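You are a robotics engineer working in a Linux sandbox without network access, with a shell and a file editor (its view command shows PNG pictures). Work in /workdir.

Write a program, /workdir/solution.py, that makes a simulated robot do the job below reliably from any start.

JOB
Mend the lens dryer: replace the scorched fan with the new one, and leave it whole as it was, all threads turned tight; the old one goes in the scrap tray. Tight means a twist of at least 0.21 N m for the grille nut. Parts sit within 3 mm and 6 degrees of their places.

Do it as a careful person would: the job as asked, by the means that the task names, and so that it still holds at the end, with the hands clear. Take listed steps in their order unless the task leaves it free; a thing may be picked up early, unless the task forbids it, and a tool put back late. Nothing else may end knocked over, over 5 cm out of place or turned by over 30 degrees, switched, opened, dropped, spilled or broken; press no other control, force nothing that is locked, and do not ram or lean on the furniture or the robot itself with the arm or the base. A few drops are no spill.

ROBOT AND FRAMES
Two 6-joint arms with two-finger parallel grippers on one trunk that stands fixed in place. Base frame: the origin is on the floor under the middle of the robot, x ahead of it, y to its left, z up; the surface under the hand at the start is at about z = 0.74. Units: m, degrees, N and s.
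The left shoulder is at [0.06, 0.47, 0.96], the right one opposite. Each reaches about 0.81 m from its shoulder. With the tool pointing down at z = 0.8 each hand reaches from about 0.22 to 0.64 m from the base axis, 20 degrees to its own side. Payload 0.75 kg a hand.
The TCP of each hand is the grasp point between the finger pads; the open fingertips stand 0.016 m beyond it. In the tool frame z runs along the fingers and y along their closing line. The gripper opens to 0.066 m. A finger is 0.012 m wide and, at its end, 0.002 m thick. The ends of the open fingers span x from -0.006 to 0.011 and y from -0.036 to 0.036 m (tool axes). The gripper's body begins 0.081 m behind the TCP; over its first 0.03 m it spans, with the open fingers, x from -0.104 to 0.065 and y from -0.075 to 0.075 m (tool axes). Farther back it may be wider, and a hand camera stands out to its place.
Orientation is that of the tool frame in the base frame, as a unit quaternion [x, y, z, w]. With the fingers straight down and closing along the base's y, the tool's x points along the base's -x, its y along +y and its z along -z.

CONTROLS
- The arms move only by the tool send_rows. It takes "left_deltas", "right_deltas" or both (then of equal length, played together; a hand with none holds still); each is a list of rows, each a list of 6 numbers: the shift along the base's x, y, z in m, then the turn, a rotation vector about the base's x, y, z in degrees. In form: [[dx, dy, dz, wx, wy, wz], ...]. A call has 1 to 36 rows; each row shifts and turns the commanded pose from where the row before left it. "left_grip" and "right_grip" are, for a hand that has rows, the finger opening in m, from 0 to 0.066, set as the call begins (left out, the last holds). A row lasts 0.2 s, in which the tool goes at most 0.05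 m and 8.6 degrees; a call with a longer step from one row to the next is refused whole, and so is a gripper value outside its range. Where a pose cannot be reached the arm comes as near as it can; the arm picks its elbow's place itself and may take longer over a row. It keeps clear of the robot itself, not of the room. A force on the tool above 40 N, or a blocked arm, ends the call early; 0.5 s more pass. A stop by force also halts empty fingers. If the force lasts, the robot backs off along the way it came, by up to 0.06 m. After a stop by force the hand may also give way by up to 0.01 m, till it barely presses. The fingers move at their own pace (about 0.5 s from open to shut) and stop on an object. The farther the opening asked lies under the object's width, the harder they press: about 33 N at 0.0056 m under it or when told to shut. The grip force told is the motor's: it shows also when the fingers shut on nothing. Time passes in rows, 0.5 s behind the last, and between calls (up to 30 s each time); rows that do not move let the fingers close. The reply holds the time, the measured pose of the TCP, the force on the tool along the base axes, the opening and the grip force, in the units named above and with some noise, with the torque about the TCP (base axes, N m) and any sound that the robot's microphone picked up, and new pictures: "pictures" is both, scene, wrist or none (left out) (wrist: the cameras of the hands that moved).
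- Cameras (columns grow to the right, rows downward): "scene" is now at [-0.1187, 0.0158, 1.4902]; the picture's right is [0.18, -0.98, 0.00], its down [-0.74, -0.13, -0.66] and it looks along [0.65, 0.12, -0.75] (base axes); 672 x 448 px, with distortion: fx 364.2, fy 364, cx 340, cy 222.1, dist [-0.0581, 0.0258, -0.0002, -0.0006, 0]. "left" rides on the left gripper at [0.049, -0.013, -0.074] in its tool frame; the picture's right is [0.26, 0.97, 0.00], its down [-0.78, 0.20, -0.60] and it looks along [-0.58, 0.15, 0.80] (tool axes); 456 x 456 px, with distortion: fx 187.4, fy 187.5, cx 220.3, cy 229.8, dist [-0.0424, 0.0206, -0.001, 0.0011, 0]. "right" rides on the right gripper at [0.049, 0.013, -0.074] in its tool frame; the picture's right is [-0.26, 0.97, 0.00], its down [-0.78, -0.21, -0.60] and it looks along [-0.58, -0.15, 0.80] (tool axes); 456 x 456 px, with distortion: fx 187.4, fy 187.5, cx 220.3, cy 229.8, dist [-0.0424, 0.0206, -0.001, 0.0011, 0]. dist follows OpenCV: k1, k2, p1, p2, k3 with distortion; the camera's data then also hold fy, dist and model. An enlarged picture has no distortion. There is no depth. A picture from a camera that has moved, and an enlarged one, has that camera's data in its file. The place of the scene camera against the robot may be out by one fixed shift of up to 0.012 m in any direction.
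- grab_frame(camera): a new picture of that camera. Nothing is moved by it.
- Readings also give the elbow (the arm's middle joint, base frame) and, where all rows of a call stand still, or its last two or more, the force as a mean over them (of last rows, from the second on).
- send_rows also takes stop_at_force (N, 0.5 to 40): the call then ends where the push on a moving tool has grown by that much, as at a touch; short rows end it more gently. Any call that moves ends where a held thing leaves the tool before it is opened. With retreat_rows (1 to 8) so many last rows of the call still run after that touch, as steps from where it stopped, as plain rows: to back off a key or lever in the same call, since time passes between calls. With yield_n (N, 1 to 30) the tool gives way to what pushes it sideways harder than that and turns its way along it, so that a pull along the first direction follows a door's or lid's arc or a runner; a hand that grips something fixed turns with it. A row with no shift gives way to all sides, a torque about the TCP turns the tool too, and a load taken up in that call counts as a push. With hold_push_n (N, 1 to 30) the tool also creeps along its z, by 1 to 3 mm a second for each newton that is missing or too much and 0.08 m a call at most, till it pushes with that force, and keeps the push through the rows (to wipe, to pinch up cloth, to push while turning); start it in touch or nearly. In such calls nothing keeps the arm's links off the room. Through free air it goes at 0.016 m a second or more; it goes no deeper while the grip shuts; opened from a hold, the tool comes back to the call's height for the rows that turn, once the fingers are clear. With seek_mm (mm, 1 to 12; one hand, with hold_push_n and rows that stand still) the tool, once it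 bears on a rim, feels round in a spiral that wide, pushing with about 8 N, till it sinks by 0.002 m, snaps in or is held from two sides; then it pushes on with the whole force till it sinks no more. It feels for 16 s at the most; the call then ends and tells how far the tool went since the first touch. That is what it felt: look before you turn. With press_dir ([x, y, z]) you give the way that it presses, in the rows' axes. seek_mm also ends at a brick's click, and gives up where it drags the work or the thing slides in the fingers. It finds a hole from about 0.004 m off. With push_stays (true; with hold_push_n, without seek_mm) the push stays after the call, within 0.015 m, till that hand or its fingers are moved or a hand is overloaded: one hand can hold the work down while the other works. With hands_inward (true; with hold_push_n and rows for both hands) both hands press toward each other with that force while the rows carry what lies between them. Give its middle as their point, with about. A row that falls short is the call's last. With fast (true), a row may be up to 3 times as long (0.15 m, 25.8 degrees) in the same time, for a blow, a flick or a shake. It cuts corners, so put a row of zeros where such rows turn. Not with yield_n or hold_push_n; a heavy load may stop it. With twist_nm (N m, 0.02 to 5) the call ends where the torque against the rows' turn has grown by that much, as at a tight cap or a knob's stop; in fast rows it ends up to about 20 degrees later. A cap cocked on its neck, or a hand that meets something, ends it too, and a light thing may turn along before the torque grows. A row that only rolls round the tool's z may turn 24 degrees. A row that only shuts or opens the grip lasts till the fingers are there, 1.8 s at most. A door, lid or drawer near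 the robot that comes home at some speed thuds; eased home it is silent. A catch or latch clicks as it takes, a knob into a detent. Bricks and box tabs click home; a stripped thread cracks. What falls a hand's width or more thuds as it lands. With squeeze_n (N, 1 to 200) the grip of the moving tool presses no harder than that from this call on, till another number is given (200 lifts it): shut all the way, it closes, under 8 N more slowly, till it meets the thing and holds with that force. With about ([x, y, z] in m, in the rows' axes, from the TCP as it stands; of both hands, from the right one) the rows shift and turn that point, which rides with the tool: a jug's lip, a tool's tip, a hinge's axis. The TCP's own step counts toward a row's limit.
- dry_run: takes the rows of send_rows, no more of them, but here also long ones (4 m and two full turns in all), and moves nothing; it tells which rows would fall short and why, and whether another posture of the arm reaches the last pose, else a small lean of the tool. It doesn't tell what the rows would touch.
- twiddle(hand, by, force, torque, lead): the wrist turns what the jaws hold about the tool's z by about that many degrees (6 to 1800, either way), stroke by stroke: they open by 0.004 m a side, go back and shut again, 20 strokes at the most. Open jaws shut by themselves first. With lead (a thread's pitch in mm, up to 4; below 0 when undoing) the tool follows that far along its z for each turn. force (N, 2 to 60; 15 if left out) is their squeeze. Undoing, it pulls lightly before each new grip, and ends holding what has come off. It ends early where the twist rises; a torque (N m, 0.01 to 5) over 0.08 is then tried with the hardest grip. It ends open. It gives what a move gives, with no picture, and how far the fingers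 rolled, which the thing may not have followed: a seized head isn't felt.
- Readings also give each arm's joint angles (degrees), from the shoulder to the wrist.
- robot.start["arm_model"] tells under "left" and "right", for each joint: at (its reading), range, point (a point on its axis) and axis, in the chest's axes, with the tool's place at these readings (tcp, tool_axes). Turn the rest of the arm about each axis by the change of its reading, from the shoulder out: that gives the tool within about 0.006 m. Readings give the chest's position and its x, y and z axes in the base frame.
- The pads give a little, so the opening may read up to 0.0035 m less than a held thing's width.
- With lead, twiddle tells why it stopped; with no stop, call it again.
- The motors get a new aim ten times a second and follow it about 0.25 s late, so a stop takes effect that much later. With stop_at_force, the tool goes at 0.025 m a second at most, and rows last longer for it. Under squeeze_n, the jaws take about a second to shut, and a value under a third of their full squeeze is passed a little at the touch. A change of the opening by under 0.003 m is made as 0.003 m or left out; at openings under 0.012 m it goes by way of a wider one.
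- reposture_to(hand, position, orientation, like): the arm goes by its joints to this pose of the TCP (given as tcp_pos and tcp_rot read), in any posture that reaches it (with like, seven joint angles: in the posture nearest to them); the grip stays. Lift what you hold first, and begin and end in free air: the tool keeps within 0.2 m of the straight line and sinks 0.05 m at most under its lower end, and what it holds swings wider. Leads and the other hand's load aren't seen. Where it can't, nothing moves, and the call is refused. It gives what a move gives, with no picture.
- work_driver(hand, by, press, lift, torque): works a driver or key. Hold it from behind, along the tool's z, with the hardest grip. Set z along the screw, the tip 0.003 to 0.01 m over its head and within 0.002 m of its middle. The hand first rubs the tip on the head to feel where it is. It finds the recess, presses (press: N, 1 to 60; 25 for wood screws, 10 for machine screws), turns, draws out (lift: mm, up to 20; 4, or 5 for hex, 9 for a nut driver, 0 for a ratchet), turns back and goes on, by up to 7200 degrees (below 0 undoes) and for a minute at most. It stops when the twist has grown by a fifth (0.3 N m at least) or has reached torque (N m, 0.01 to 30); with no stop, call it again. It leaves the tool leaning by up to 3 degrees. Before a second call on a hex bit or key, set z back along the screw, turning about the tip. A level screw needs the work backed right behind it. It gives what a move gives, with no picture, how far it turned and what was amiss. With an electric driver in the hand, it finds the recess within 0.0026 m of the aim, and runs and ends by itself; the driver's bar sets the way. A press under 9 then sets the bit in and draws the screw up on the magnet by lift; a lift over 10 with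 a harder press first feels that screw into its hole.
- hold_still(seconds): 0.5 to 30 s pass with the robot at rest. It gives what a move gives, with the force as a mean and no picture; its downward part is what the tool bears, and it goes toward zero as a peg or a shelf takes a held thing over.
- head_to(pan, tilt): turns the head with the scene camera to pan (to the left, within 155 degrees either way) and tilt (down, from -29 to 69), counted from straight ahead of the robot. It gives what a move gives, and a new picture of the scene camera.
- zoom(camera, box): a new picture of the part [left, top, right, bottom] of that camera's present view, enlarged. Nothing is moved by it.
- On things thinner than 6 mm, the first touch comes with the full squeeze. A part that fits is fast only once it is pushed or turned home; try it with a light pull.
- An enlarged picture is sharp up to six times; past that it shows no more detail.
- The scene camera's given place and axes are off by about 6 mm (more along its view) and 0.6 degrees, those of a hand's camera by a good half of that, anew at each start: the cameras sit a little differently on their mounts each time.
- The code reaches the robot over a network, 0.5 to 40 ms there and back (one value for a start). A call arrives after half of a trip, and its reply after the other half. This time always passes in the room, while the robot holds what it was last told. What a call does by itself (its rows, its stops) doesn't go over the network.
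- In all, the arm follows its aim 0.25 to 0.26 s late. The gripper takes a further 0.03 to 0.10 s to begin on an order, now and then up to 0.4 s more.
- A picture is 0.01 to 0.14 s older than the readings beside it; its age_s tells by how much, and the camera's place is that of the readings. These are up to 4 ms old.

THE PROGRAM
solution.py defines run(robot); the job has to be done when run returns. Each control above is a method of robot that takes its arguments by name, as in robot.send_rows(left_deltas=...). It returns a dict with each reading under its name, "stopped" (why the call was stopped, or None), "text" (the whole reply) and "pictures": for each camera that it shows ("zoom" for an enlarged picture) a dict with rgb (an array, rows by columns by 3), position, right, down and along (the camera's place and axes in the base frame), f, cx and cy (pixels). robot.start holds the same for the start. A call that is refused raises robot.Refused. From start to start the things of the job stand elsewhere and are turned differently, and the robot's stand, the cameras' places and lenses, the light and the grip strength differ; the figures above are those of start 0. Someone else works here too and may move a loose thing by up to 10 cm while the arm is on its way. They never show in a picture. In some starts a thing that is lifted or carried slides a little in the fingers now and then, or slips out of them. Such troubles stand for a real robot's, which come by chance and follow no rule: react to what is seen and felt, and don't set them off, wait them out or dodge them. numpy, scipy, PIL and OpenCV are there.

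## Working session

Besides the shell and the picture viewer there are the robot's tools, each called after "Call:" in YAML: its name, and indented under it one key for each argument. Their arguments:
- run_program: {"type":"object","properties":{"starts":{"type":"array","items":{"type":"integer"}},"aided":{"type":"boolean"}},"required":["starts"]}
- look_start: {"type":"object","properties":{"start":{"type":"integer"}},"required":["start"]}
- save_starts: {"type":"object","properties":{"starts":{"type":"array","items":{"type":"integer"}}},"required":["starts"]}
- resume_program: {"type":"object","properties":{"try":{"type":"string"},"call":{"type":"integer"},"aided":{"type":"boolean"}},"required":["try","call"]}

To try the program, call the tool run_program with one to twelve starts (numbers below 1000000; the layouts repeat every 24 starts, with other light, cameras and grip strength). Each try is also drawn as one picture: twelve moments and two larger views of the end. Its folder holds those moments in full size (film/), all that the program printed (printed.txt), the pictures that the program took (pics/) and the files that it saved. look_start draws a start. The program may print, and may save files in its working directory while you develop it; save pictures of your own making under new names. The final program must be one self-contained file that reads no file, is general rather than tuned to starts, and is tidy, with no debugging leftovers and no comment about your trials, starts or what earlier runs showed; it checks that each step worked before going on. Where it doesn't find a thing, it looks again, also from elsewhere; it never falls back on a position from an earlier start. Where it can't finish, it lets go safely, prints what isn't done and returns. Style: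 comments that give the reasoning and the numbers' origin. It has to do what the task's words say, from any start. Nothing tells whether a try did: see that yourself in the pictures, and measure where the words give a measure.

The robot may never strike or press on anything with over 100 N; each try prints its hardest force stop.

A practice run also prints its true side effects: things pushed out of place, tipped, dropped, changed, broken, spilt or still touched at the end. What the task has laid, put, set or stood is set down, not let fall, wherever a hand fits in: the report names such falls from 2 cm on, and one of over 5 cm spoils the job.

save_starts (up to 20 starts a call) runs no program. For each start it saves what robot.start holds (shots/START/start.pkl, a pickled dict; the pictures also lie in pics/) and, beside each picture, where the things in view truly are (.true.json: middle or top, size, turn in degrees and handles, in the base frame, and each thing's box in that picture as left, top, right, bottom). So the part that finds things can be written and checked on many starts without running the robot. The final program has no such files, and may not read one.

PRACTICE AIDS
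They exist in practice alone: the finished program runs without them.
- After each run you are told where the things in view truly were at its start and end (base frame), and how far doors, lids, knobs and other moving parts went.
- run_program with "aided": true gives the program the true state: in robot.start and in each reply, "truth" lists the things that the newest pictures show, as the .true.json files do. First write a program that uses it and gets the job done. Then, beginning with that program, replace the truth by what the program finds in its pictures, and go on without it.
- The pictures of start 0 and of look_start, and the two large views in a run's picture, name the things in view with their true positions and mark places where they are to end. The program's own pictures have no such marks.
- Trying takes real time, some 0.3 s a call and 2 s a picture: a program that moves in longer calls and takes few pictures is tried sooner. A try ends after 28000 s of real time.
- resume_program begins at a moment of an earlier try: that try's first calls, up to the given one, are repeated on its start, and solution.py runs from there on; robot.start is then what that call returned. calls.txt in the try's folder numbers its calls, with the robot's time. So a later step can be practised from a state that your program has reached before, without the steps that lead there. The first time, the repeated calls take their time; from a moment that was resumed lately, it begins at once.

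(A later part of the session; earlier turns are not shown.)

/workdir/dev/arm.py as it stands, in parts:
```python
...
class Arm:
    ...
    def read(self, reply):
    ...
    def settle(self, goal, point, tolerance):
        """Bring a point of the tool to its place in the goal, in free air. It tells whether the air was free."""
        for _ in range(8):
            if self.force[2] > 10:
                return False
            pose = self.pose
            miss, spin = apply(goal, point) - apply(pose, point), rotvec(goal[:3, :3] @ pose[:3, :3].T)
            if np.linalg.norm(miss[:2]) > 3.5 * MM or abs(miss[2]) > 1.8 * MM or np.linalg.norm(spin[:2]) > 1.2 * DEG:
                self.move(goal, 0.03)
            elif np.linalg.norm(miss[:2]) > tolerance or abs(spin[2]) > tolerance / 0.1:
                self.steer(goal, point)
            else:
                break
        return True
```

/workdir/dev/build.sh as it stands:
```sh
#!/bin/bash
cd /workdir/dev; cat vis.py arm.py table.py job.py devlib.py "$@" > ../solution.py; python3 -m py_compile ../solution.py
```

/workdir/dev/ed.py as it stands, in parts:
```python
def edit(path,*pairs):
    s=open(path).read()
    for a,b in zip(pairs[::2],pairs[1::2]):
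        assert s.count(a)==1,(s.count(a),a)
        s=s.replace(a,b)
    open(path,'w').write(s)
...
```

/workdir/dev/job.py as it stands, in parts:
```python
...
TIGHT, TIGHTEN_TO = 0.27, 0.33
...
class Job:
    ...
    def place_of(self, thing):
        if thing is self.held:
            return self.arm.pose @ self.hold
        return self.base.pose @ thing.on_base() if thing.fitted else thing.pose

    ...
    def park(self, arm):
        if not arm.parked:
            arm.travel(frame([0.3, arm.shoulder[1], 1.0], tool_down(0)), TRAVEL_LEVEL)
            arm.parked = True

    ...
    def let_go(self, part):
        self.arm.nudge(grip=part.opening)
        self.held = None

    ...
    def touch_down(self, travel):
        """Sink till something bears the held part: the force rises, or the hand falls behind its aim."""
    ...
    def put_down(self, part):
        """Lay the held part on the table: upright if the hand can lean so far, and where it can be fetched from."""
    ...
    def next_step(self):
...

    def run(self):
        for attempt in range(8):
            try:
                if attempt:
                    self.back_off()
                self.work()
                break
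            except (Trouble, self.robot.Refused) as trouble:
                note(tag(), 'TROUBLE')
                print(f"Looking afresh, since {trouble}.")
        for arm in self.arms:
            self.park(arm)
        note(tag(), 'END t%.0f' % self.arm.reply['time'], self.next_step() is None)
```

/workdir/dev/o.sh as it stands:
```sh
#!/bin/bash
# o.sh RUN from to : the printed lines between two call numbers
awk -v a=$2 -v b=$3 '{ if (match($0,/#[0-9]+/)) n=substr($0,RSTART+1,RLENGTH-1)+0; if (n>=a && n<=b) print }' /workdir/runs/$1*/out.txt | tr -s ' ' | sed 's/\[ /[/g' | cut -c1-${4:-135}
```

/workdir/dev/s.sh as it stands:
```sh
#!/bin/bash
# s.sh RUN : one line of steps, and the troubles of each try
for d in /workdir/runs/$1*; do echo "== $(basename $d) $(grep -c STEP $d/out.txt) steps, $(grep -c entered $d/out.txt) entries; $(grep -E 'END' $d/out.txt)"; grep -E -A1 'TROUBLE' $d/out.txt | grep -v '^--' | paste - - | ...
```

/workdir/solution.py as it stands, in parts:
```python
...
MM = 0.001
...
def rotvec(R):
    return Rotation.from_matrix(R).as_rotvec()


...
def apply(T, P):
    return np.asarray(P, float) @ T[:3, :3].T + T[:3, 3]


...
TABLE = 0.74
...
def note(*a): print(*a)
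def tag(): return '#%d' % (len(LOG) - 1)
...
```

```bash
cd /workdir/dev; cat vis.py
```

```text
import itertools

import cv2
import numpy as np
from scipy.optimize import least_squares
from scipy.spatial.transform import Rotation

MM = 0.001
DEG = np.pi / 180
UP = np.array([0.0, 0.0, 1.0])


def turn(rotvec):
    return cv2.Rodrigues(np.asarray(rotvec, float))[0]


def rotvec(R):
    return Rotation.from_matrix(R).as_rotvec()


def frame(p=(0, 0, 0), R=None, yaw=0.0):
    T = np.eye(4)
    T[:3, :3] = turn(UP * yaw) if R is None else R
    T[:3, 3] = p
    return T


def inv(T):
    return frame(-T[:3, :3].T @ T[:3, 3], T[:3, :3].T)


def apply(T, P):
    return np.asarray(P, float) @ T[:3, :3].T + T[:3, 3]


def unit(v):
    return v / np.maximum(np.linalg.norm(v, axis=-1, keepdims=True), 1e-12)


class Shape:
    """A rectangle of half sides (a, b) about (x, 0), grown by the radius r."""

    def __init__(self, r, a=0.0, b=0.0, x=0.0):
        self.r, self.a, self.b, self.x = r * MM, a * MM, b * MM, x * MM

    def distance(self, P):
        d = np.abs(P[:, :2] - [self.x, 0]) - [self.a, self.b]
        return np.linalg.norm(np.maximum(d, 0), axis=1) + np.minimum(d.max(1), 0) - self.r

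    def outline(self):
        length = 2 * np.pi * self.r + 4 * (self.a + self.b)
        step = np.clip(length / 130, 0.8 * MM, 3 * MM)
        corners = np.array([[1, 1], [-1, 1], [-1, -1], [1, -1], [1, 1]]) * [self.a, self.b]
        points, normals = [], []
        for k in range(4):
            n = max(2, round(self.r * np.pi / 2 / step))
            m = round(np.linalg.norm(corners[k + 1] - corners[k]) / step)
            angles = np.r_[k + (np.arange(n) + 0.5) / n, np.full(m, k + 1)] * np.pi / 2
            along = np.r_[np.zeros(n), (np.arange(m) + 0.5) / max(m, 1)]
            normals.append(np.c_[np.cos(angles), np.sin(angles)])
            points.append(corners[k] + np.outer(along, corners[k + 1] - corners[k]))
        normals = np.vstack(normals)
        return np.vstack(points) + self.r * normals + [self.x, 0], normals

    def crossing(self, origin, rays):
        """Ray lengths at which the rays enter and leave the upright prism over the shape."""
        o, d = origin[:2] - [self.x, 0], rays[:, :2] + 1e-12
        enter, leave = np.full(len(d), np.inf), np.full(len(d), -np.inf)
        spans = []
        for corner in {(i * self.a, j * self.b) for i in (-1, 1) for j in (-1, 1)}:
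            e = o - corner
            dd, de = (d * d).sum(1), d @ e
            root = de * de - dd * (e @ e - self.r ** 2)
            half = np.sign(root) * np.sqrt(np.abs(root))
            spans.append(((-de - half) / dd, (-de + half) / dd))
        for half in ([self.a + self.r, self.b], [self.a, self.b + self.r]):
            if min(half) > 0:
                t0, t1 = (-np.array(half) - o) / d, (np.array(half) - o) / d
                spans.append((np.minimum(t0, t1).max(1), np.maximum(t0, t1).min(1)))
        for t0, t1 in spans:
            enter = np.where(t0 < t1, np.minimum(enter, t0), enter)
            leave = np.where(t0 < t1, np.maximum(leave, t1), leave)
        return enter, leave


class Solid:
    """An upright prism of one colour: a union of shapes, less holes, with rounded edges."""

    def __init__(self, colour, z0, z1, shapes, holes=(), edge=0.0, sharp=True):
        self.colour, self.z0, self.z1 = COLOUR_NAMES.index(colour), z0 * MM, z1 * MM
        self.shapes, self.holes, self.edge = shapes, holes, edge * MM
        self.rims = []
        for shape in shapes if sharp else ():
            P, N = shape.outline()
            free = np.ones(len(P), bool)
            for other in shapes:
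                if other is not shape:
                    free &= other.distance(P) > 3 * MM
            self.rims.append((P, N, free))
        for hole in holes if sharp else ():
            P, N = hole.outline()
            self.rims.append((P, -N, np.ones(len(P), bool)))

    def distance(self, P):
        """How far points lie beside or above the solid."""
        beside = np.min([shape.distance(P) for shape in self.shapes], 0)
        return np.max([beside, P[:, 2] - self.z1] + [-hole.distance(P) for hole in self.holes], 0)

    def contour(self, eye):
        """Points of the outline as seen from the eye, with the surface normals there."""
        points, normals = [np.zeros((0, 3))], [np.zeros((0, 3))]
        tags = [np.zeros(0, int)]
        for k, (P, N, free) in enumerate(self.rims):
            N = np.c_[N, np.zeros(len(N))]
            for z, sign in ((self.z1 - self.edge, 1), (self.z0 + self.edge, -1)):
                core = np.c_[P, np.full(len(P), z)] - self.edge * N
                side, face = ((eye - core) * N).sum(1), sign * (eye[2] - z)
                grazed = free & (side * face < 0) & (sign > 0 or k < len(self.shapes))
                normal = unit(abs(face) * N + np.outer(np.abs(side), sign * UP))[grazed]
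                points.append(core[grazed] + self.edge * normal)
                normals.append(normal)
                tags.append(np.full(len(normal), 3 * k + (sign < 0)))
            side = ((eye[:2] - P) * N[:, :2]).sum(1)
            count = int((self.z1 - self.z0 - 2 * self.edge) / (1.2 * MM))
            if k < len(self.shapes) and count:
                for i in np.flatnonzero(free & (side * np.roll(side, -1) < 0)):
                    i = min(i, (i + 1) % len(P), key=lambda j: abs(side[j]))
                    z = np.linspace(self.z0 + self.edge, self.z1 - self.edge, count + 2)[1:-1]
                    points.append(np.c_[np.tile(P[i], (count, 1)), z])
                    normals.append(np.tile(N[i], (count, 1)))
                    tags.append(np.full(count, 3 * k + 2))
        self.tags = np.concatenate(tags)
        return np.vstack(points), np.vstack(normals)

    def depth(self, eye, rays):
        """Ray lengths to the first hit; rounding takes 0.55 of its radius off a sharp edge."""
        t0 = (self.z0 + 0.55 * self.edge - eye[2]) / (rays[:, 2] + 1e-12)
        t1 = (self.z1 - 0.55 * self.edge - eye[2]) / (rays[:, 2] + 1e-12)
        holes = [hole.crossing(eye, rays) for hole in self.holes]
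        best = np.full(len(rays), np.inf)
        for shape in self.shapes:
            enter, leave = shape.crossing(eye, rays)
            enter, leave = np.maximum(enter, np.minimum(t0, t1)), np.minimum(leave, np.maximum(t0, t1))
            for h0, h1 in holes:
                enter = np.where((h0 < enter) & (enter < h1), h1, enter)
            best = np.where((enter < leave) & (enter > 0), np.minimum(best, enter), best)
        return best


# log brightness, red-blue and green chroma, each with its spread
COLOURS = {
    "table": ((0.0, 0.0, 0.0), (0.35, 0.035, 0.04)),
    "blue": ((-0.5, -0.17, 0.0), (0.4, 0.065, 0.05)),
    "cream": ((0.15, 0.065, 0.03), (0.3, 0.045, 0.05)),
    "black": ((-1.3, -0.03, 0.0), (0.4, 0.06, 0.06)),
    "sheen": ((-0.6, -0.01, 0.0), (0.2, 0.04, 0.04)),
    "brass": ((-0.65, 0.3, 0.11), (0.45, 0.11, 0.09)),
    "glare": ((0.4, 0.06, 0.05), (0.25, 0.08, 0.06)),
    "bore": ((-1.4, 0.22, 0.0), (0.45, 0.13, 0.11)),
    "yellow": ((-0.3, 0.42, 0.23), (0.45, 0.1, 0.1)),
    "brown": ((-1.2, 0.16, -0.01), (0.45, 0.07, 0.06)),
    "steel": ((-0.6, 0.0, 0.0), (0.55, 0.06, 0.05)),
    "red": ((-0.7, 0.5, -0.45), (0.35, 0.15, 0.15)),
}
COLOUR_NAMES = list(COLOURS)
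GLOSSY = np.array([COLOUR_NAMES.index({"black": "sheen", "brass": "glare"}.get(name, name)) for name in COLOURS])
COLOUR_MEAN, COLOUR_SPREAD = np.array(list(COLOURS.values())).transpose(1, 0, 2)

PLATE = [Shape(46), Shape(12, a=60)]
BASE = [Solid("blue", 11, 40, [Shape(20, a=62, b=36)], edge=3),
        Solid("black", 40, 40.2, [Shape(35.3)]),
        Solid("table", 40, 40.4, [Shape(18.4)]),
        Solid("steel", 40, 60, [Shape(3)], sharp=False),
        Solid("steel", 40, 111, [Shape(3, x=-60), Shape(3, x=60)], sharp=False)]
SHROUD = [Solid("black", 0, 28, PLATE, edge=1.5)]
HEATER = [Solid("cream", 0, 15, PLATE, [Shape(0.5, a=24, b=24)], edge=1),
          Solid("steel", 2, 13, [Shape(0.5, a=24, b=24)], sharp=False)]
GRILLE = [Solid("blue", 0, 15, PLATE, [Shape(37.3)], edge=1.5),
          Solid("steel", 2, 10, [Shape(37.3)], sharp=False)]
NUT = [Solid("brass", 3.5, 15, [Shape(14)], edge=0.6), Solid("brass", 0, 3.5, [Shape(7.5)]),
       Solid("bore", 15, 15.2, [Shape(3.6)]), Solid("bore", -0.2, 0, [Shape(3.6)])]
NEW_FAN, OLD_FAN = ([Solid(colour, 0, 3, [Shape(33)]), Solid(colour, 3, 25, [Shape(9)], sharp=False)]
                    for colour in ("yellow", "brown"))
TRAY = [Solid("red", 0, 25, [Shape(10, a=55, b=45)], [Shape(7, a=55, b=45)], edge=1),
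        Solid("red", 0, 0.2, [Shape(8, a=55, b=45)], sharp=False)]


class Picture:
    def __init__(self, data, white=(1, 1, 1)):
        self.rgb = data["rgb"]
        self.height, self.width = self.rgb.shape[:2]
        self.f = np.array([data["f"], data.get("fy", data["f"])])
        self.centre = np.array([data["cx"], data["cy"]])
        self.dist = np.array(data.get("dist", np.zeros(5)), float)
        axes = np.array([data["right"], data["down"], data["along"]]).T
        self.told = frame(data["position"], Rotation.from_matrix(axes).as_matrix())
        self.smooth = cv2.GaussianBlur(self.rgb.astype(np.float32) / np.float32(white), (0, 0), 0.7)
        self.tones = tones(self.smooth)
        self.hidden = np.zeros((self.height, self.width), np.uint8)

    def project(self, P):
        x, y = (P[..., :2] / np.maximum(P[..., 2:], 1e-3)).T
        k1, k2, p1, p2, k3 = self.dist
        r2 = np.minimum(x * x + y * y, 4.0)
        gain = 1 + r2 * (k1 + r2 * (k2 + r2 * k3))
        return np.array([x * gain + 2 * p1 * x * y + p2 * (r2 + 2 * x * x),
                         y * gain + p1 * (r2 + 2 * y * y) + 2 * p2 * x * y]).T * self.f + self.centre

    def rays(self, uv):
        flat = (np.reshape(uv, (-1, 1, 2)) - self.centre) / self.f
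        flat = cv2.undistortPoints(flat, np.eye(3), self.dist)[:, 0]
        return unit(np.c_[flat, np.ones(len(flat))])

    def sample(self, image, uv):
        return cv2.remap(image, uv.astype(np.float32), None, cv2.INTER_LINEAR,
                         borderMode=cv2.BORDER_REPLICATE)

    def shows(self, uv):
        inside = ((uv > 2) & (uv < [self.width - 3, self.height - 3])).all(-1)
        u, v = np.where(inside[..., None], uv + 0.5, 0).astype(int).T
        return inside & (self.hidden[v, u].T == 0)


def tones(rgb):
    r, g, b = rgb[..., 0], rgb[..., 1], rgb[..., 2]
    total = r + g + b + 30
    return np.stack([np.log(total), (r - b) / total, (2 * g - r - b) / total], -1)


def first_hit(bodies, rays):
    depth, colour = np.full(len(rays), np.inf), np.zeros(len(rays), int)
    for solids, T in bodies:
        eye, local = inv(T)[:3, 3], rays @ T[:3, :3]
        for solid in solids:
            d = solid.depth(eye, local)
            colour[d < depth] = solid.colour
            depth = np.minimum(depth, d)
    return depth, colour


class Edges:
    """The colour edges that some bodies should show in a picture; poses are in the camera frame."""

    def __init__(self, picture, bodies, others):
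        P, N, inner, tags = [], [], [], []
        for i, (solids, T) in enumerate(bodies):
            for j, solid in enumerate(solids):
                points, normals = solid.contour(inv(T)[:3, 3])
                P.append(apply(T, points))
                N.append(normals @ T[:3, :3].T)
                inner.append(np.full(len(points), solid.colour))
                tags.append(solid.tags + 100 * j + 1000 * i)
        P, N, inner, tags = np.vstack(P), np.vstack(N), np.concatenate(inner), np.concatenate(tags)
        reach = np.linalg.norm(P, axis=1)
        aside = N * np.maximum(0.6 * MM, 2 * reach / picture.f[0])[:, None]
        d_in, c_in = first_hit(bodies + others, unit(P - aside))
        _, outer = first_hit(bodies + others, unit(P + aside))
        _, beyond = first_hit(bodies + others, unit(P + 1.8 * aside))
        uv = picture.project(P)
        keep = ((c_in == inner) & (outer != inner) & (outer == beyond) & (d_in > reach - 45 * MM)
                & (P[:, 2] > 0.02) & picture.shows(uv))
        along = unit(picture.project(P + 1e-4 * np.cross(unit(P), N)) - uv)
        normal = np.c_[along[:, 1], -along[:, 0]]
        self.P, self.uv, self.normal = P[keep], uv[keep], normal[keep]
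        self.inner, self.outer, self.tags = inner[keep], outer[keep], tags[keep]

    def likeness(self, inside, outside):
        """How well tones on the two sides (edges by candidates by 3) suit each edge, from 0 to 1."""
        best = 0
        for inner, outer in (self.inner, self.outer), (GLOSSY[self.inner], GLOSSY[self.outer]):
            m0, m1 = COLOUR_MEAN[inner, None], COLOUR_MEAN[outer, None]
            s0, s1 = COLOUR_SPREAD[inner, None], COLOUR_SPREAD[outer, None]
            both = np.hypot(s0, s1)
            step, due = (outside - inside) / both, (m1 - m0) / both
            misfit = ((((inside - m0) / s0)[..., 1:] ** 2).sum(-1) + (((outside - m1) / s1)[..., 1:] ** 2).sum(-1)
                      + (step - due)[..., 0] ** 2)
            contrast = np.clip(2.5 * (step * due).sum(-1) / (due * due).sum(-1) - 0.35, 0, 1)
            best = np.maximum(best, contrast * np.exp(-np.maximum(misfit - 5, 0) / 4))
        return best

    def best_shift(self, picture, radius):
        step = max(2.0, radius / 14)
        grid = np.arange(-radius, radius + 1, step)
        shifts = np.stack(np.meshgrid(grid, grid), -1).reshape(-1, 2)
        aside = (1.5 + 0.7 * step) * self.normal
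        score = self.likeness(picture.sample(picture.tones, (self.uv - aside)[:, None] + shifts),
                              picture.sample(picture.tones, (self.uv + aside)[:, None] + shifts)).mean(0)
        best = np.argmax(score * (1 - 0.15 * (shifts ** 2).sum(1) / radius ** 2))
        return shifts[best], score[best]

    def measure(self, picture, radius):
        """Each edge's offset along its normal in pixels, and how surely it was found."""
        s = np.arange(-radius - 3, radius + 4)
        line = self.uv[:, None] + s[:, None] * self.normal[:, None]
        rgb = picture.sample(picture.smooth, line)
        tone = tones(rgb)
        likeness = self.likeness(tone[:, :-6], tone[:, 6:])
        free = picture.shows(line)
        likeness *= free[:, :-6] & free[:, 6:]
        jump = rgb[:, 6:] - rgb[:, :-6]
        slope = ((rgb[:, 4:-2] - rgb[:, 2:-4]) * unit(jump)).sum(-1)
        score = likeness * np.sqrt(np.maximum(slope, 0)) * (1 - 0.4 * (s[3:-3] / radius) ** 2)
        rows, k = np.arange(len(rgb)), score.argmax(1)
        window = rgb[rows[:, None], k[:, None] + np.arange(7)]
        rise = np.diff((window * unit(jump[rows, k])[:, None]).sum(-1), axis=1)
        rise = np.maximum(rise - 0.25 * rise.max(1, keepdims=True), 1e-9)
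        offset = s[k + 3] + (rise * (np.arange(6) - 2.5)).sum(1) / rise.sum(1)
        return offset, likeness[rows, k] * (slope[rows, k] > 4)


class Fit:
    pass


def fit(picture, parts, guess, spread, others=(), radius=12, pivot=(0, 0, 0)):
    """Pose in the camera frame of a rigid group of parts, by pulling its edges onto the picture's."""
    others = list(others)
    result = Fit()
    prior = np.diag(1 / np.asarray(spread, float) ** 2) if np.ndim(spread) == 1 else np.linalg.inv(spread)
    T = guess.copy()
    result.T, result.share, result.count, result.cov = T, 0.0, 0, np.linalg.inv(prior)
    for stage, reach in enumerate(([0] if radius > 12 else []) + [12, 8, 5, 3, 3][(radius < 8) * 2:]):
        edges = Edges(picture, [(solids, T @ place) for solids, place in parts], others)
        if len(edges.P) < 8:
            return result
        if reach:
            offset, sure = edges.measure(picture, reach)
        else:
            offset, sure = edges.normal @ edges.best_shift(picture, radius)[0], np.ones(len(edges.P))
        local = apply(inv(T), edges.P)
        scale = max(0.7, reach / 4) if reach else 6.0
        for _ in range(4):
            P = apply(T, local)
            uv = picture.project(P)
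            miss = offset - ((uv - edges.uv) * edges.normal).sum(1)
            pull = np.stack([((picture.project(P + 1e-5 * axis) - uv) * edges.normal).sum(1) / 1e-5
                             for axis in guess[:3, :3].T], 1)
            arm = (P - apply(T, pivot)) @ guess[:3, :3]
            J = np.c_[pull, np.cross(arm, pull)]
            weight = sure / (2.5 * scale) ** 2
            if reach:
                weight = weight / (1 + (miss / (scale * (3 if _ == 0 else 1.5))) ** 2) ** 2
            away = np.r_[(apply(T, pivot) - apply(guess, pivot)) @ guess[:3, :3],
                         rotvec(guess[:3, :3].T @ T[:3, :3])]
            H = J.T @ (J * weight[:, None]) + prior
            d = np.linalg.solve(H, J.T @ (weight * miss) - prior @ away)
            R = turn(guess[:3, :3] @ d[3:]) @ T[:3, :3]
            T = frame(apply(T, pivot) + guess[:3, :3] @ d[:3] - R @ pivot, R)
    good = (sure > 0.3) & (np.abs(miss) < 1.5)
    result.T, result.share, result.count, result.cov = T, good.mean(), good.sum(), np.linalg.inv(H)
    result.edges, result.miss, result.sure, result.good = edges, miss, sure, good
    return result


def is_flipped(picture, T):
    """Whether a nut, fitted by its outline, lies the other way up: its top is plain, its foot has the collar's step."""
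    facing = -unit(T[:3, 3]) @ T[:3, 2]
    radii, angles = np.meshgrid(np.linspace(5, 11, 13) * MM, np.arange(0, 360, 10) * DEG)
    ring = np.stack([radii * np.cos(angles), radii * np.sin(angles), np.full(radii.shape, 15 * MM if facing > 0 else 3.5 * MM)], -1)
    light = picture.sample(picture.tones[..., 0], picture.project(apply(T, ring)))
    step = np.abs(light[:, 2:] - light[:, :-2]).max(1)
    note('   facing %.2f step' % facing, np.percentile(step, [25, 50, 75]) * 100)
    return abs(facing) > 0.5 and (np.median(step) > 0.05) == (facing > 0)


def white_point(rgb):
    pixels = cv2.blur(rgb, (5, 5))[::4, ::4].reshape(-1, 3).astype(float)
    total = pixels.sum(1)
    pixels = pixels[(total > np.percentile(total, 60)) & (pixels.max(1) < 250)]
    white = np.median(pixels / pixels.mean(1, keepdims=True), axis=0)
    return white / white.mean()


FINGER = np.array([[15.73, 17.65, -20], [8.61, 1.96, 16], [8.61, -0.1, 16], [-1.23, -0.1, 16], [-21.6, 5.59, -40]]) * MM


def finger_edges(width):
    points, ahead, sides = [], [], []
    for side in (-1, 1):
        corners = (FINGER + [0, width / 2, 0]) * [1, side, 1]
        for a, b, count in ((0, 1, 24), (2, 3, 8), (3, 4, 32)):
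            share = np.linspace(0.1, 0.9, count)[:, None]
            points.append(corners[a] + share * (corners[b] - corners[a]))
            ahead.append(points[-1] + 0.01 * side * (corners[b] - corners[a]))
    return np.vstack(points), np.vstack(ahead)


def fit_mount(shots, told):
    """The camera's pose in the tool frame, from the dark fingers' outline in (picture, opening) shots."""
    def seen(picture, width, mount):
        uv, ahead = (picture.project(apply(inv(mount), P)) for P in finger_edges(width))
        along = unit(ahead - uv)
        return uv, np.c_[-along[:, 1], along[:, 0]]

    picture, width = shots[0]
    grid = np.arange(-12, 12.1, 1.2) * MM
    shifts = np.stack(np.meshgrid(grid, grid, grid), -1).reshape(-1, 3)
    P = apply(inv(told), finger_edges(width)[0][::2, None] - shifts)
    uv, normal = picture.project(P), 2.5 * seen(picture, width, told)[1][::2, None]
    light = picture.tones[..., 0]
    score = np.clip(picture.sample(light, uv + normal) - picture.sample(light, uv - normal), 0, 0.8).mean(0)
    x = np.r_[shifts[score.argmax()], np.zeros(3)]
    mount = lambda x: frame(told[:3, 3] + x[:3], turn(x[3:]) @ told[:3, :3])
    for reach in (8, 4, 3):
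        found = []
        for picture, width in shots:
            uv, normal = seen(picture, width, mount(x))
            s = np.arange(-reach - 2, reach + 3)
            light = picture.sample(picture.smooth, uv[:, None] + s[:, None] * normal[:, None]).sum(-1)
            rise = light[:, 2:] - light[:, :-2]
            rows, k = np.arange(len(uv)), rise[:, 1:-1].argmax(1) + 1
            a, b, c = rise[rows, k - 1], rise[rows, k], rise[rows, k + 1]
            offset = s[k + 1] + np.clip((a - c) / (2 * (a - 2 * b + c) - 1e-6), -1, 1)
            found.append((uv + offset[:, None] * normal, normal, (b > 40) & picture.shows(uv)))

        def misses(x):
            out = [((seen(*shot, mount(x))[0] - uv) * normal).sum(1)[ok] for shot, (uv, normal, ok) in zip(shots, found)]
            return np.concatenate(out + [x[:3] / (4 * MM), x[3:] / (0.35 * DEG)])
        result = least_squares(misses, x, loss="cauchy", x_scale=MM)
        x = result.x
    return mount(x), (np.abs(result.fun) < 1).sum()


FINGER_SHADE = np.vstack([np.array([[-23, 9, -68], [20, 60, -75], [34, 60, -48], [34, 22, -48], [20, 12, -30]]) * MM, FINGER,
                          np.array([[-26, 6, -52]]) * MM])


def hide_fingers(picture, mount, width):
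    for side in (-1, 1):
        corners = (FINGER_SHADE + [0, width / 2, 0]) * [1, side, 1]
        outline = np.linspace(corners, np.roll(corners, -1, 0), 6, axis=1).reshape(-1, 3)
        uv = np.round(picture.project(apply(inv(mount), outline))).astype(np.int32)
        cv2.fillPoly(picture.hidden, [uv], 1)
        cv2.polylines(picture.hidden, [uv], True, 1, 5)
```

```bash
cd /workdir/dev; ./o.sh 036 385 402 160; ./o.sh 036 628 650 160
```

```text
 #390 see dryer 0.87/152 [358.3 -21.4 0.1] y48.1 tilt [0.2 0.2] true [356.0 -22.0 795.0] y-132.0 t0
 lift 0.04 cant -1.2 (0.97) [0.0 -0.2] heater plate
#390 STEP bring top grille t541
 #392 see top grille 1.00/218 [338.7 -233.2 -0.3] y48.1 tilt [0.1 0.1] true [339.0 -234.0 747.0] y-132.0 t0
 #394 see top grille 0.95/162 [339.1 -232.4 -0.7] y48.3 tilt [-0.0 -0.0] true [339.0 -234.0 747.0] y-132.0 t0
#395 TROUBLE
Looking afresh, since the fingers met something on their way to the top grille.
find dryer (431, 0.91, array([0.0, 0.6]))
find top grille (232, 1.0, array([5.1, 1.4]))
find first grille nut (144, 0.86, array([0.1, 0.0]))
find second grille nut (139, 0.83, array([-0.0, 0.0]))
#401 STEP bring top grille t556
 #629 held first grille nut 0.88/92 pad at [0.0 0.1 -0.1] [0.5 -0.7 -0.0] org [2.4 -0.1 21.1] ax [0.5 0.7]
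 #629 see dryer 0.95/200 [358.7 -20.7 -0.2] y48.3 tilt [0.1 0.1] true [356.0 -22.0 795.0] y-132.0 t0
 #631 held first grille nut 0.88/92 pad at [0.0 0.0 -0.1] [0.2 -0.4 -0.0] org [2.4 -0.1 21.0] ax [0.9 0.9]
 #631 see dryer 0.96/196 [358.8 -20.5 -0.0] y48.4 tilt [0.1 0.1] true [356.0 -22.0 795.0] y-132.0 t0
 #640 held first grille nut 0.88/89 pad at [-0.3 -0.2 0.2] [0.2 1.2 0.0] org [2.2 -0.3 21.2] ax [-0.3 1.1]
 #643 held first grille nut 0.92/95 pad at [-0.1 0.0 0.2] [0.1 0.6 0.0] org [2.3 -0.3 21.3] ax [-0.9 1.2]
 #643 see dryer 0.94/206 [358.8 -20.5 0.1] y48.2 tilt [-0.0 0.1] true [356.0 -22.0 795.0] y-132.0 t0
 #645 held first grille nut 0.88/92 pad at [0.0 0.0 -0.1] [0.2 0.7 0.0] org [2.4 -0.3 21.2] ax [-1.6 1.3]
 #645 see dryer 0.92/207 [359.2 -20.3 0.1] y48.2 tilt [-0.0 0.1] true [356.0 -22.0 795.0] y-132.0 t0
```

```bash
cd /workdir/dev; cat calls.py; python3 calls.py 036 392 397; python3 calls.py 036 629 652; ls ../runs | tail -20
```

```text
import sys,glob; from dbg import *
np.set_printoptions(precision=1,suppress=True,linewidth=200)
d=glob.glob('/workdir/runs/'+sys.argv[1]+'*')[0].split('/')[-1]; L=load(d)
for i in range(int(sys.argv[2]),min(len(L),int(sys.argv[3])+1)):
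    n,k,o=L[i]
    hs=[h for h in ('left','right') if h+'_deltas' in k or k.get('hand')==h or k.get('camera')==h]
    if not hs: print(i,n,{a:b for a,b in k.items()}); continue
    for h in hs:
        r=np.array(k.get(h+'_deltas',np.zeros((0,6))))
        if h+'_tcp_pos' not in o: print(i,n,h[0]); continue
        print(i,n[:4],h[0],'t%.1f'%o['time'],len(r),r.sum(0)*[1000,1000,1000,1,1,1],{a[-4:]:b for a,b in k.items() if 'deltas' not in a and a not in('camera','position','orientation','like','hand')} or '',np.array(o[h+'_tcp_pos'])*1000,'F',o[h+'_contact_force'],'T',o[h+'_torque'],'w%.1f'%(o[h+'_width']*1000),'q6',o[h+'_joint angles'][6],o['stopped'] or '')
392 grab_frame r
393 send r t545.9 7 [  -5.1   -1.7 -111.8   -0.9    0.1   -0.9]  [ 302.9 -277.7  779.3] F [1.3, -0.3, 2.3] T [-0.01, 0.08, 0.08] w45.2 q6 -10.4 
394 grab_frame r
395 send r t547.6 5 [ -1.3  -0.7 -23.6  -0.1   0.1   0.7]  [ 301.  -279.1  756.9] F [0.8, -1.1, 11.8] T [0.07, 0.26, -0.01] w45.1 q6 -10.5 
396 send r t548.3 1 [0. 0. 0. 0. 0. 0.]  [ 301.  -279.1  756.9] F [-0.1, -1.9, 13.5] T [0.09, 0.3, -0.02] w45.1 q6 -10.5 
397 send r t550.1 1 [0. 0. 0. 0. 0. 0.] {'grip': 0.05} [ 300.8 -279.5  757. ] F [0.7, 0.6, 2.5] T [0.03, 0.15, 0.05] w50.4 q6 -10.4 
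629 grab_frame r
630 send r t1062.5 3 [ 3.5  4.2 -2.9  0.7  0.3  0.4]  [317.3 -66.4 873.1] F [-4.4, -6.9, -1.0] T [0.03, -0.1, -0.06] w27.8 q6 7.5 
631 grab_frame r
632 send r t1063.4 1 [ 2.2 -0.8 -0.1 -0.2 -0.6 -0.5]  [319.7 -66.9 872.9] F [-4.2, -6.2, 0.1] T [-0.01, 0.08, 0.07] w27.8 q6 7.6 
633 send r t1064.1 1 [-2.2 -1.1 -5.2 -0.4  0.7 -0.2]  [320.2 -66.3 872.4] F [-0.4, -0.7, 4.3] T [-0.12, 0.03, 0.07] w27.8 q6 7.9 
634 send r t1064.9 1 [-2.6 -1.5 -3.6 -0.3  0.7  0.8]  [320.2 -66.3 872.4] F [-2.8, -3.2, 6.2] T [0.05, -0.14, -0.08] w27.8 q6 7.5 
635 send r t1065.6 1 [-1.2 -0.4 -1.4 -0.1  0.3  0.2]  [320.2 -66.3 872.4] F [-1.5, -2.0, 7.2] T [-0.01, -0.1, -0.11] w27.8 q6 7.1 
636 send r t1066.4 1 [-0.9 -0.5 -1.5 -0.2  0.3 -0. ]  [320.3 -66.3 872.4] F [2.5, 3.1, 12.2] T [-0.22, 0.02, -0.07] w27.8 q6 7.0 
637 send r t1067.1 1 [-1.  -0.6 -1.4 -0.2  0.3 -0. ]  [320.3 -66.4 872.4] F [1.0, -0.2, 8.0] T [0.05, -0.11, -0.05] w27.8 q6 7.0 
638 send r t1067.8 1 [-0.9 -0.5 -1.4 -0.1  0.3  0.2]  [320.3 -66.4 872.4] F [2.2, 2.9, 11.3] T [-0.12, -0.03, -0.04] w27.8 q6 7.0 
639 send r t1068.8 2 [-0.  -0.1 -6.  -0.  -0.  -0. ]  [320.8 -65.8 871.8] F [1.4, 3.5, 15.9] T [-0.19, 0.06, -0.06] w27.8 q6 7.0 
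640 grab_frame r
641 send r t1069.6 1 [ 2.9  4.2 13.1  1.2 -0.8 -0. ]  [318.8 -67.5 869.3] F [-0.9, -0.9, 0.9] T [0.01, -0.06, -0.07] w27.8 q6 6.7 
642 send r t1070.8 3 [-1.5 -1.1 21.   1.1 -1.6 -0.2]  [319.  -69.  877.7] F [5.1, 6.6, -2.3] T [0.09, 0.0, 0.04] w27.8 q6 7.1 
643 grab_frame r
644 send r t1071.8 2 [-0.5  1.  -4.1  0.8 -0.7 -0.1]  [319.4 -69.5 875.1] F [7.1, 6.8, -2.9] T [-0.04, 0.08, 0.08] w27.8 q6 7.2 
645 grab_frame r
646 send r t1073.0 2 [-1.3  1.4 -1.1  0.8 -0.3  0. ]  [318.1 -67.9 872.6] F [5.7, 7.9, -2.3] T [-0.12, 0.0, 0.18] w27.8 q6 7.3 
647 send r t1073.9 2 [-0.1  0.1  0.3  0.   0.  -0. ]  [317.  -67.9 872.2] F [5.9, 7.6, -2.4] T [-0.11, 0.01, 0.13] w27.8 q6 7.5 
648 send r t1074.8 2 [ 3.1 -1.2  0.8  0.1 -0.1 -0.2]  [316.6 -68.1 872.3] F [2.0, 2.7, -2.1] T [0.06, -0.1, -0.02] w27.8 q6 7.5 
649 send r t1075.8 2 [ 2.   0.7  1.6  0.3 -0.2  0.1]  [317.  -67.6 873.3] F [2.4, 4.0, -3.0] T [-0.09, 0.0, -0.04] w27.8 q6 7.5 
650 send r t1076.5 1 [ 2.1 -0.2 -0.  -0.  -0.6 -0.4]  [318.3 -68.5 873.2] F [1.9, 1.5, -3.0] T [0.02, 0.02, 0.05] w27.8 q6 7.8 
651 send r t1077.3 1 [-0.1  1.5  0.1  0.4  0.   0.2]  [319.  -65.5 873.6] F [2.0, 5.3, -2.7] T [-0.1, 0.0, -0.09] w27.8 q6 7.8 
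652 send r t1078.0 1 [-0.3 -1.8 -0.1 -0.5  0.1  0.3]  [319.3 -67.3 874.1] F [2.5, 3.2, -3.1] T [0.09, 0.02, -0.1] w27.8 q6 7.8 
022_start29
023_start26
024_start26
025_start26
026_start26
027_start26
028_start26
028_start29
029_start26
029_start40
029_start48
029_start51
030_start26
030_start48
031_start48
032_start48
033_start48
034_start48
035_start48
036_start48
```

```bash
cd /workdir/dev; cat dbg.py off.py v.py; cat > e20.py <<'E'
from off import *
E
grep -n "offsets" ../runs/030_start48/out.txt; grep -n "gripped" ../runs/036_start48/out.txt | cut -c1-130; grep -n "gripped" ../runs/030_start48/out.txt | cut -c1-130
```

```text
import cv2, numpy as np, pickle
from PIL import Image
def draw(pic,fits,k=2):
    im=cv2.resize(pic.rgb,None,fx=k,fy=k,interpolation=cv2.INTER_CUBIC)
    if pic.hidden.any():
        cs,_=cv2.findContours(cv2.resize(pic.hidden,None,fx=k,fy=k),cv2.RETR_LIST,cv2.CHAIN_APPROX_SIMPLE); cv2.drawContours(im,cs,-1,(255,0,255),1)
    for f in fits:
        if not hasattr(f,'edges'): continue
        for uv,g,s in zip(f.edges.uv,f.good,f.sure):
            p=((uv+0.5)*k-0.5)*16
            cv2.circle(im,(int(p[0]),int(p[1])),18,(0,255,0) if g else (255,255,0) if s>0.3 else (255,0,0),-1,cv2.LINE_AA,4)
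    return im
def sheet(ims,n,out='/workdir/dev/m.png'):
    w=max(i.shape[1] for i in ims); h=max(i.shape[0] for i in ims)
    W=Image.new('RGB',(w*n,h*((len(ims)+n-1)//n)))
    for k,i in enumerate(ims): W.paste(Image.fromarray(i),(w*(k%n),h*(k//n)))
    W.save(out)
def load(d): return pickle.load(open('/workdir/runs/'+d+'/log.pkl','rb'))
def plot(panels,out='/workdir/dev/m.png',w=600,h=300,n=3):
    ims=[]
    cols=[(200,0,0),(0,140,0),(0,0,220),(200,120,0),(150,0,150),(0,150,150)]
    for title,curves in panels:
        im=np.full((h,w,3),255,np.uint8)
        X=np.concatenate([c[0] for c in curves]); Y=np.concatenate([c[1] for c in curves])
        x0,x1,y0,y1=X.min(),X.max()+1e-9,Y.min(),Y.max()+1e-9
        f=lambda x,y:np.c_[50+(np.array(x)-x0)/(x1-x0)*(w-60),h-20-(np.array(y)-y0)/(y1-y0)*(h-40)].astype(np.int32)
        for v in np.linspace(y0,y1,5):
            p=f([x0,x1],[v,v]); cv2.line(im,tuple(p[0]),tuple(p[1]),(220,220,220)); cv2.putText(im,'%.2f'%v,(0,p[0][1]),0,0.4,(0,0,0))
        for v in np.linspace(x0,x1,5):
            p=f([v],[y0]); cv2.putText(im,'%.2f'%v,(p[0][0]-25,h-4),0,0.4,(0,0,0))
        for k,c in enumerate(curves):
            p=f(c[0],c[1])
            if len(c)<3: cv2.polylines(im,[p],False,cols[k%6],1,cv2.LINE_AA)
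            for a in p: cv2.circle(im,tuple(a),2,cols[k%6],-1)
        cv2.putText(im,title,(60,14),0,0.5,(0,0,0))
        ims.append(im)
    sheet(ims,n,out)
import glob,sys
exec(compile(''.join(open('/workdir/dev/%s.py'%f).read() for f in ('vis','arm','table','job','devlib')),'/workdir/solution.py','exec'))
from dbg import *
def job_at(d,n,L):
    st={}
    for k in range(n+1): st.update(L[k][2])
    class Rb: start=st; Refused=Exception
    return restore(Rb,d,n)
def shot_at(j,L,n):
    a=j.arm; p=Picture(L[n][2]['pictures'][a.side],a.white); hide_fingers(p,a.mount,a.width); return p,a.pose@a.mount
from off import *
# v.py RUN thing call...: redraw the fit of a logged look
d=glob.glob('/workdir/runs/'+sys.argv[1]+'*')[0].split('/')[-1]; L=load(d); ims=[]
for n in map(int,sys.argv[3:]):
    j=job_at(d,n,L); p,cam=shot_at(j,L,n); th=eval('j.'+sys.argv[2]); fs=[]
    if j.held:
        fs.append(fit(p,[(j.held.solids,np.eye(4))],inv(j.arm.mount)@j.hold,[2*MM]*3+[2*DEG]*3,j.bodies([j.held],cam),pivot=apply(inv(j.hold),PAD)))
    if th is not j.held and th.pose is not None: fs.append(j.match(th,p,cam,th.pose,8*MM))
    print(n,[(round(f.share,2),int(f.count),(np.sqrt(np.diag(f.cov))/([MM]*3+[DEG]*3)).round(2).tolist()) for f in fs]); ims.append(draw(p,fs,1))
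sheet(ims,min(3,len(ims)))
5:   offsets [ 0.0  0.0  0.0 -0.3  0.3 -5.1] [ 1.1 -2.0  2.2]
7:   offsets [ 0.0  0.0  0.0 -1.5 -0.5  0.4] [-2.9  4.9  0.8]
26:   #88 gripped l [398.6  22.8 872.0] tilt [0.2 0.2] az -53.8 F [-6.1  9.7 -1.4] Tz -0.03 w 27.2
55:   #179 gripped r [318.6 -64.5 869.4] tilt [ 0.6 -0.0] az 57.2 F [ 0.1  3.2 -0.5] Tz -0.06 w 25.9
69:   #203 gripped r [322.4 -61.7 845.8] tilt [-0.2 -0.0] az 48.2 F [ 1.0  0.6 -0.5] Tz -0.02 w 23.0
85:   #226 gripped r [322.0 -61.5 827.2] tilt [0.2 0.4] az 48.4 F [-1.9 -1.7  0.3] Tz -0.05 w 23.3
103:   #249 gripped r [324.4 -58.5 810.4] tilt [0.4 0.3] az 48.0 F [-1.0 -0.1 -0.5] Tz -0.06 w 23.5
124:   #277 gripped l [358.6 -21.7 813.7] tilt [-0.2  0.6] az -101.6 F [ 5.4 -9.8  1.2] Tz 0.02 w 16.0
138:   #296 gripped l [531.6   2.6 772.0] tilt [ 12.8 -14.7] az -48.7 F [-10.1  10.4   6.2] Tz -0.03 w 16.0
175:   #353 gripped r [ 436.2 -320.1  767.5] tilt [0.0 0.0] az 48.4 F [-0.8 -0.4 -0.4] Tz -0.02 w 23.1
201:   #387 gripped r [ 513.8 -160.9  760.1] tilt [0.9 0.6] az 48.3 F [-3.2 -2.6 -0.2] Tz 0.03 w 23.3
224:   #420 gripped r [ 304.7 -272.3  761.0] tilt [ 0.7 -0.4] az 47.5 F [1.3 2.2 0.6] Tz 0.07 w 23.1
247:   #456 gripped r [ 438.2 -140.9  764.1] tilt [-0.2  0.3] az 47.5 F [-3.1 -1.4 -0.4] Tz -0.04 w 25.9
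285:   #536 gripped l [319.1 109.4 764.3] tilt [-0.0  0.2] az -111.4 F [-2.3  2.6  0.7] Tz -0.02 w 26.1
```

```bash
cd /workdir/dev; cat ed.py; cat > e20.py <<'E'
from ed import *
edit('arm.py', '''            if self.force[2] > 10:
                return False
            pose = self.pose
            miss, spin = apply(goal, point) - apply(pose, point), rotvec(goal[:3, :3] @ pose[:3, :3].T)
''', '''            pose = self.pose
            miss, spin = apply(goal, point) - apply(pose, point), rotvec(goal[:3, :3] @ pose[:3, :3].T)
            if self.force[2] > 10 and miss[2] < 1.8 * MM:
                return False
''')
s = open('job.py').read()
s = s[:s.index('    def run(self):')] + '''    def set_down_here(self):
        """The last resort for a part that is still in the hand: sink till something bears it, and only then open."""
        if self.held:
            self.touch_down(self.place_of(self.held)[2, 3] - TABLE + 20 * MM)
            self.let_go(self.held)

    def undone(self):
        """What is still missing of the job."""
        missing = [] if self.scrapped else [f"the {self.old.name} is not in the {self.tray.name}"]
        missing += [f"the {part.name} is not fitted" for part in self.parts if part is not self.old and not part.fitted]
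        return missing + [f"the {nut.name} was not turned tight" for nut in self.nuts if nut.twist < TIGHT]

    def attempt(self, *steps):
        """Take the steps in turn; it tells whether they all came off."""
        try:
            for step in steps:
                step()
        except (Trouble, self.robot.Refused) as trouble:
            note(tag(), 'TROUBLE')
            print(f"Trouble: {trouble}.")
            return False
        return True

    def run(self):
        finished = self.attempt(self.work)
        for _ in range(11):
            finished = finished or self.attempt(self.back_off, self.work)
        if self.held or not finished:
            self.attempt(self.back_off, lambda: self.held and self.put_down(self.held))
            self.attempt(self.set_down_here)
        for arm in sorted(self.arms, key=lambda arm: arm is not self.arm):
            self.attempt(lambda: self.park(arm))
        for item in self.undone():
            print(f"Not done: {item}.")
        note(tag(), 'END t%.0f' % self.arm.reply['time'], self.next_step() is None)
'''
open('job.py', 'w').write(s)
E
python3 e20.py; sed -i 's/TROUBLE\\tLooking afresh, since/TROUBLE\\tTrouble:/' s.sh; ./build.sh; tail -3 ../solution.py
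```

```text
def edit(path,*pairs):
    s=open(path).read()
    for a,b in zip(pairs[::2],pairs[1::2]):
        assert s.count(a)==1,(s.count(a),a)
        s=s.replace(a,b)
    open(path,'w').write(s)
def swap(path,first,upto,text):
    s=open(path).read(); a=s.index(first); b=s.index(upto,a+1) if upto else len(s)
    open(path,'w').write(s[:a]+text+s[b:])
    finally:
        if JOB: SNAP['maps'] = JOB[0].room, JOB[0].leeway
        pickle.dump(LOG, open('log.pkl', 'wb')); pickle.dump(SNAP, open('snap.pkl', 'wb'))
```

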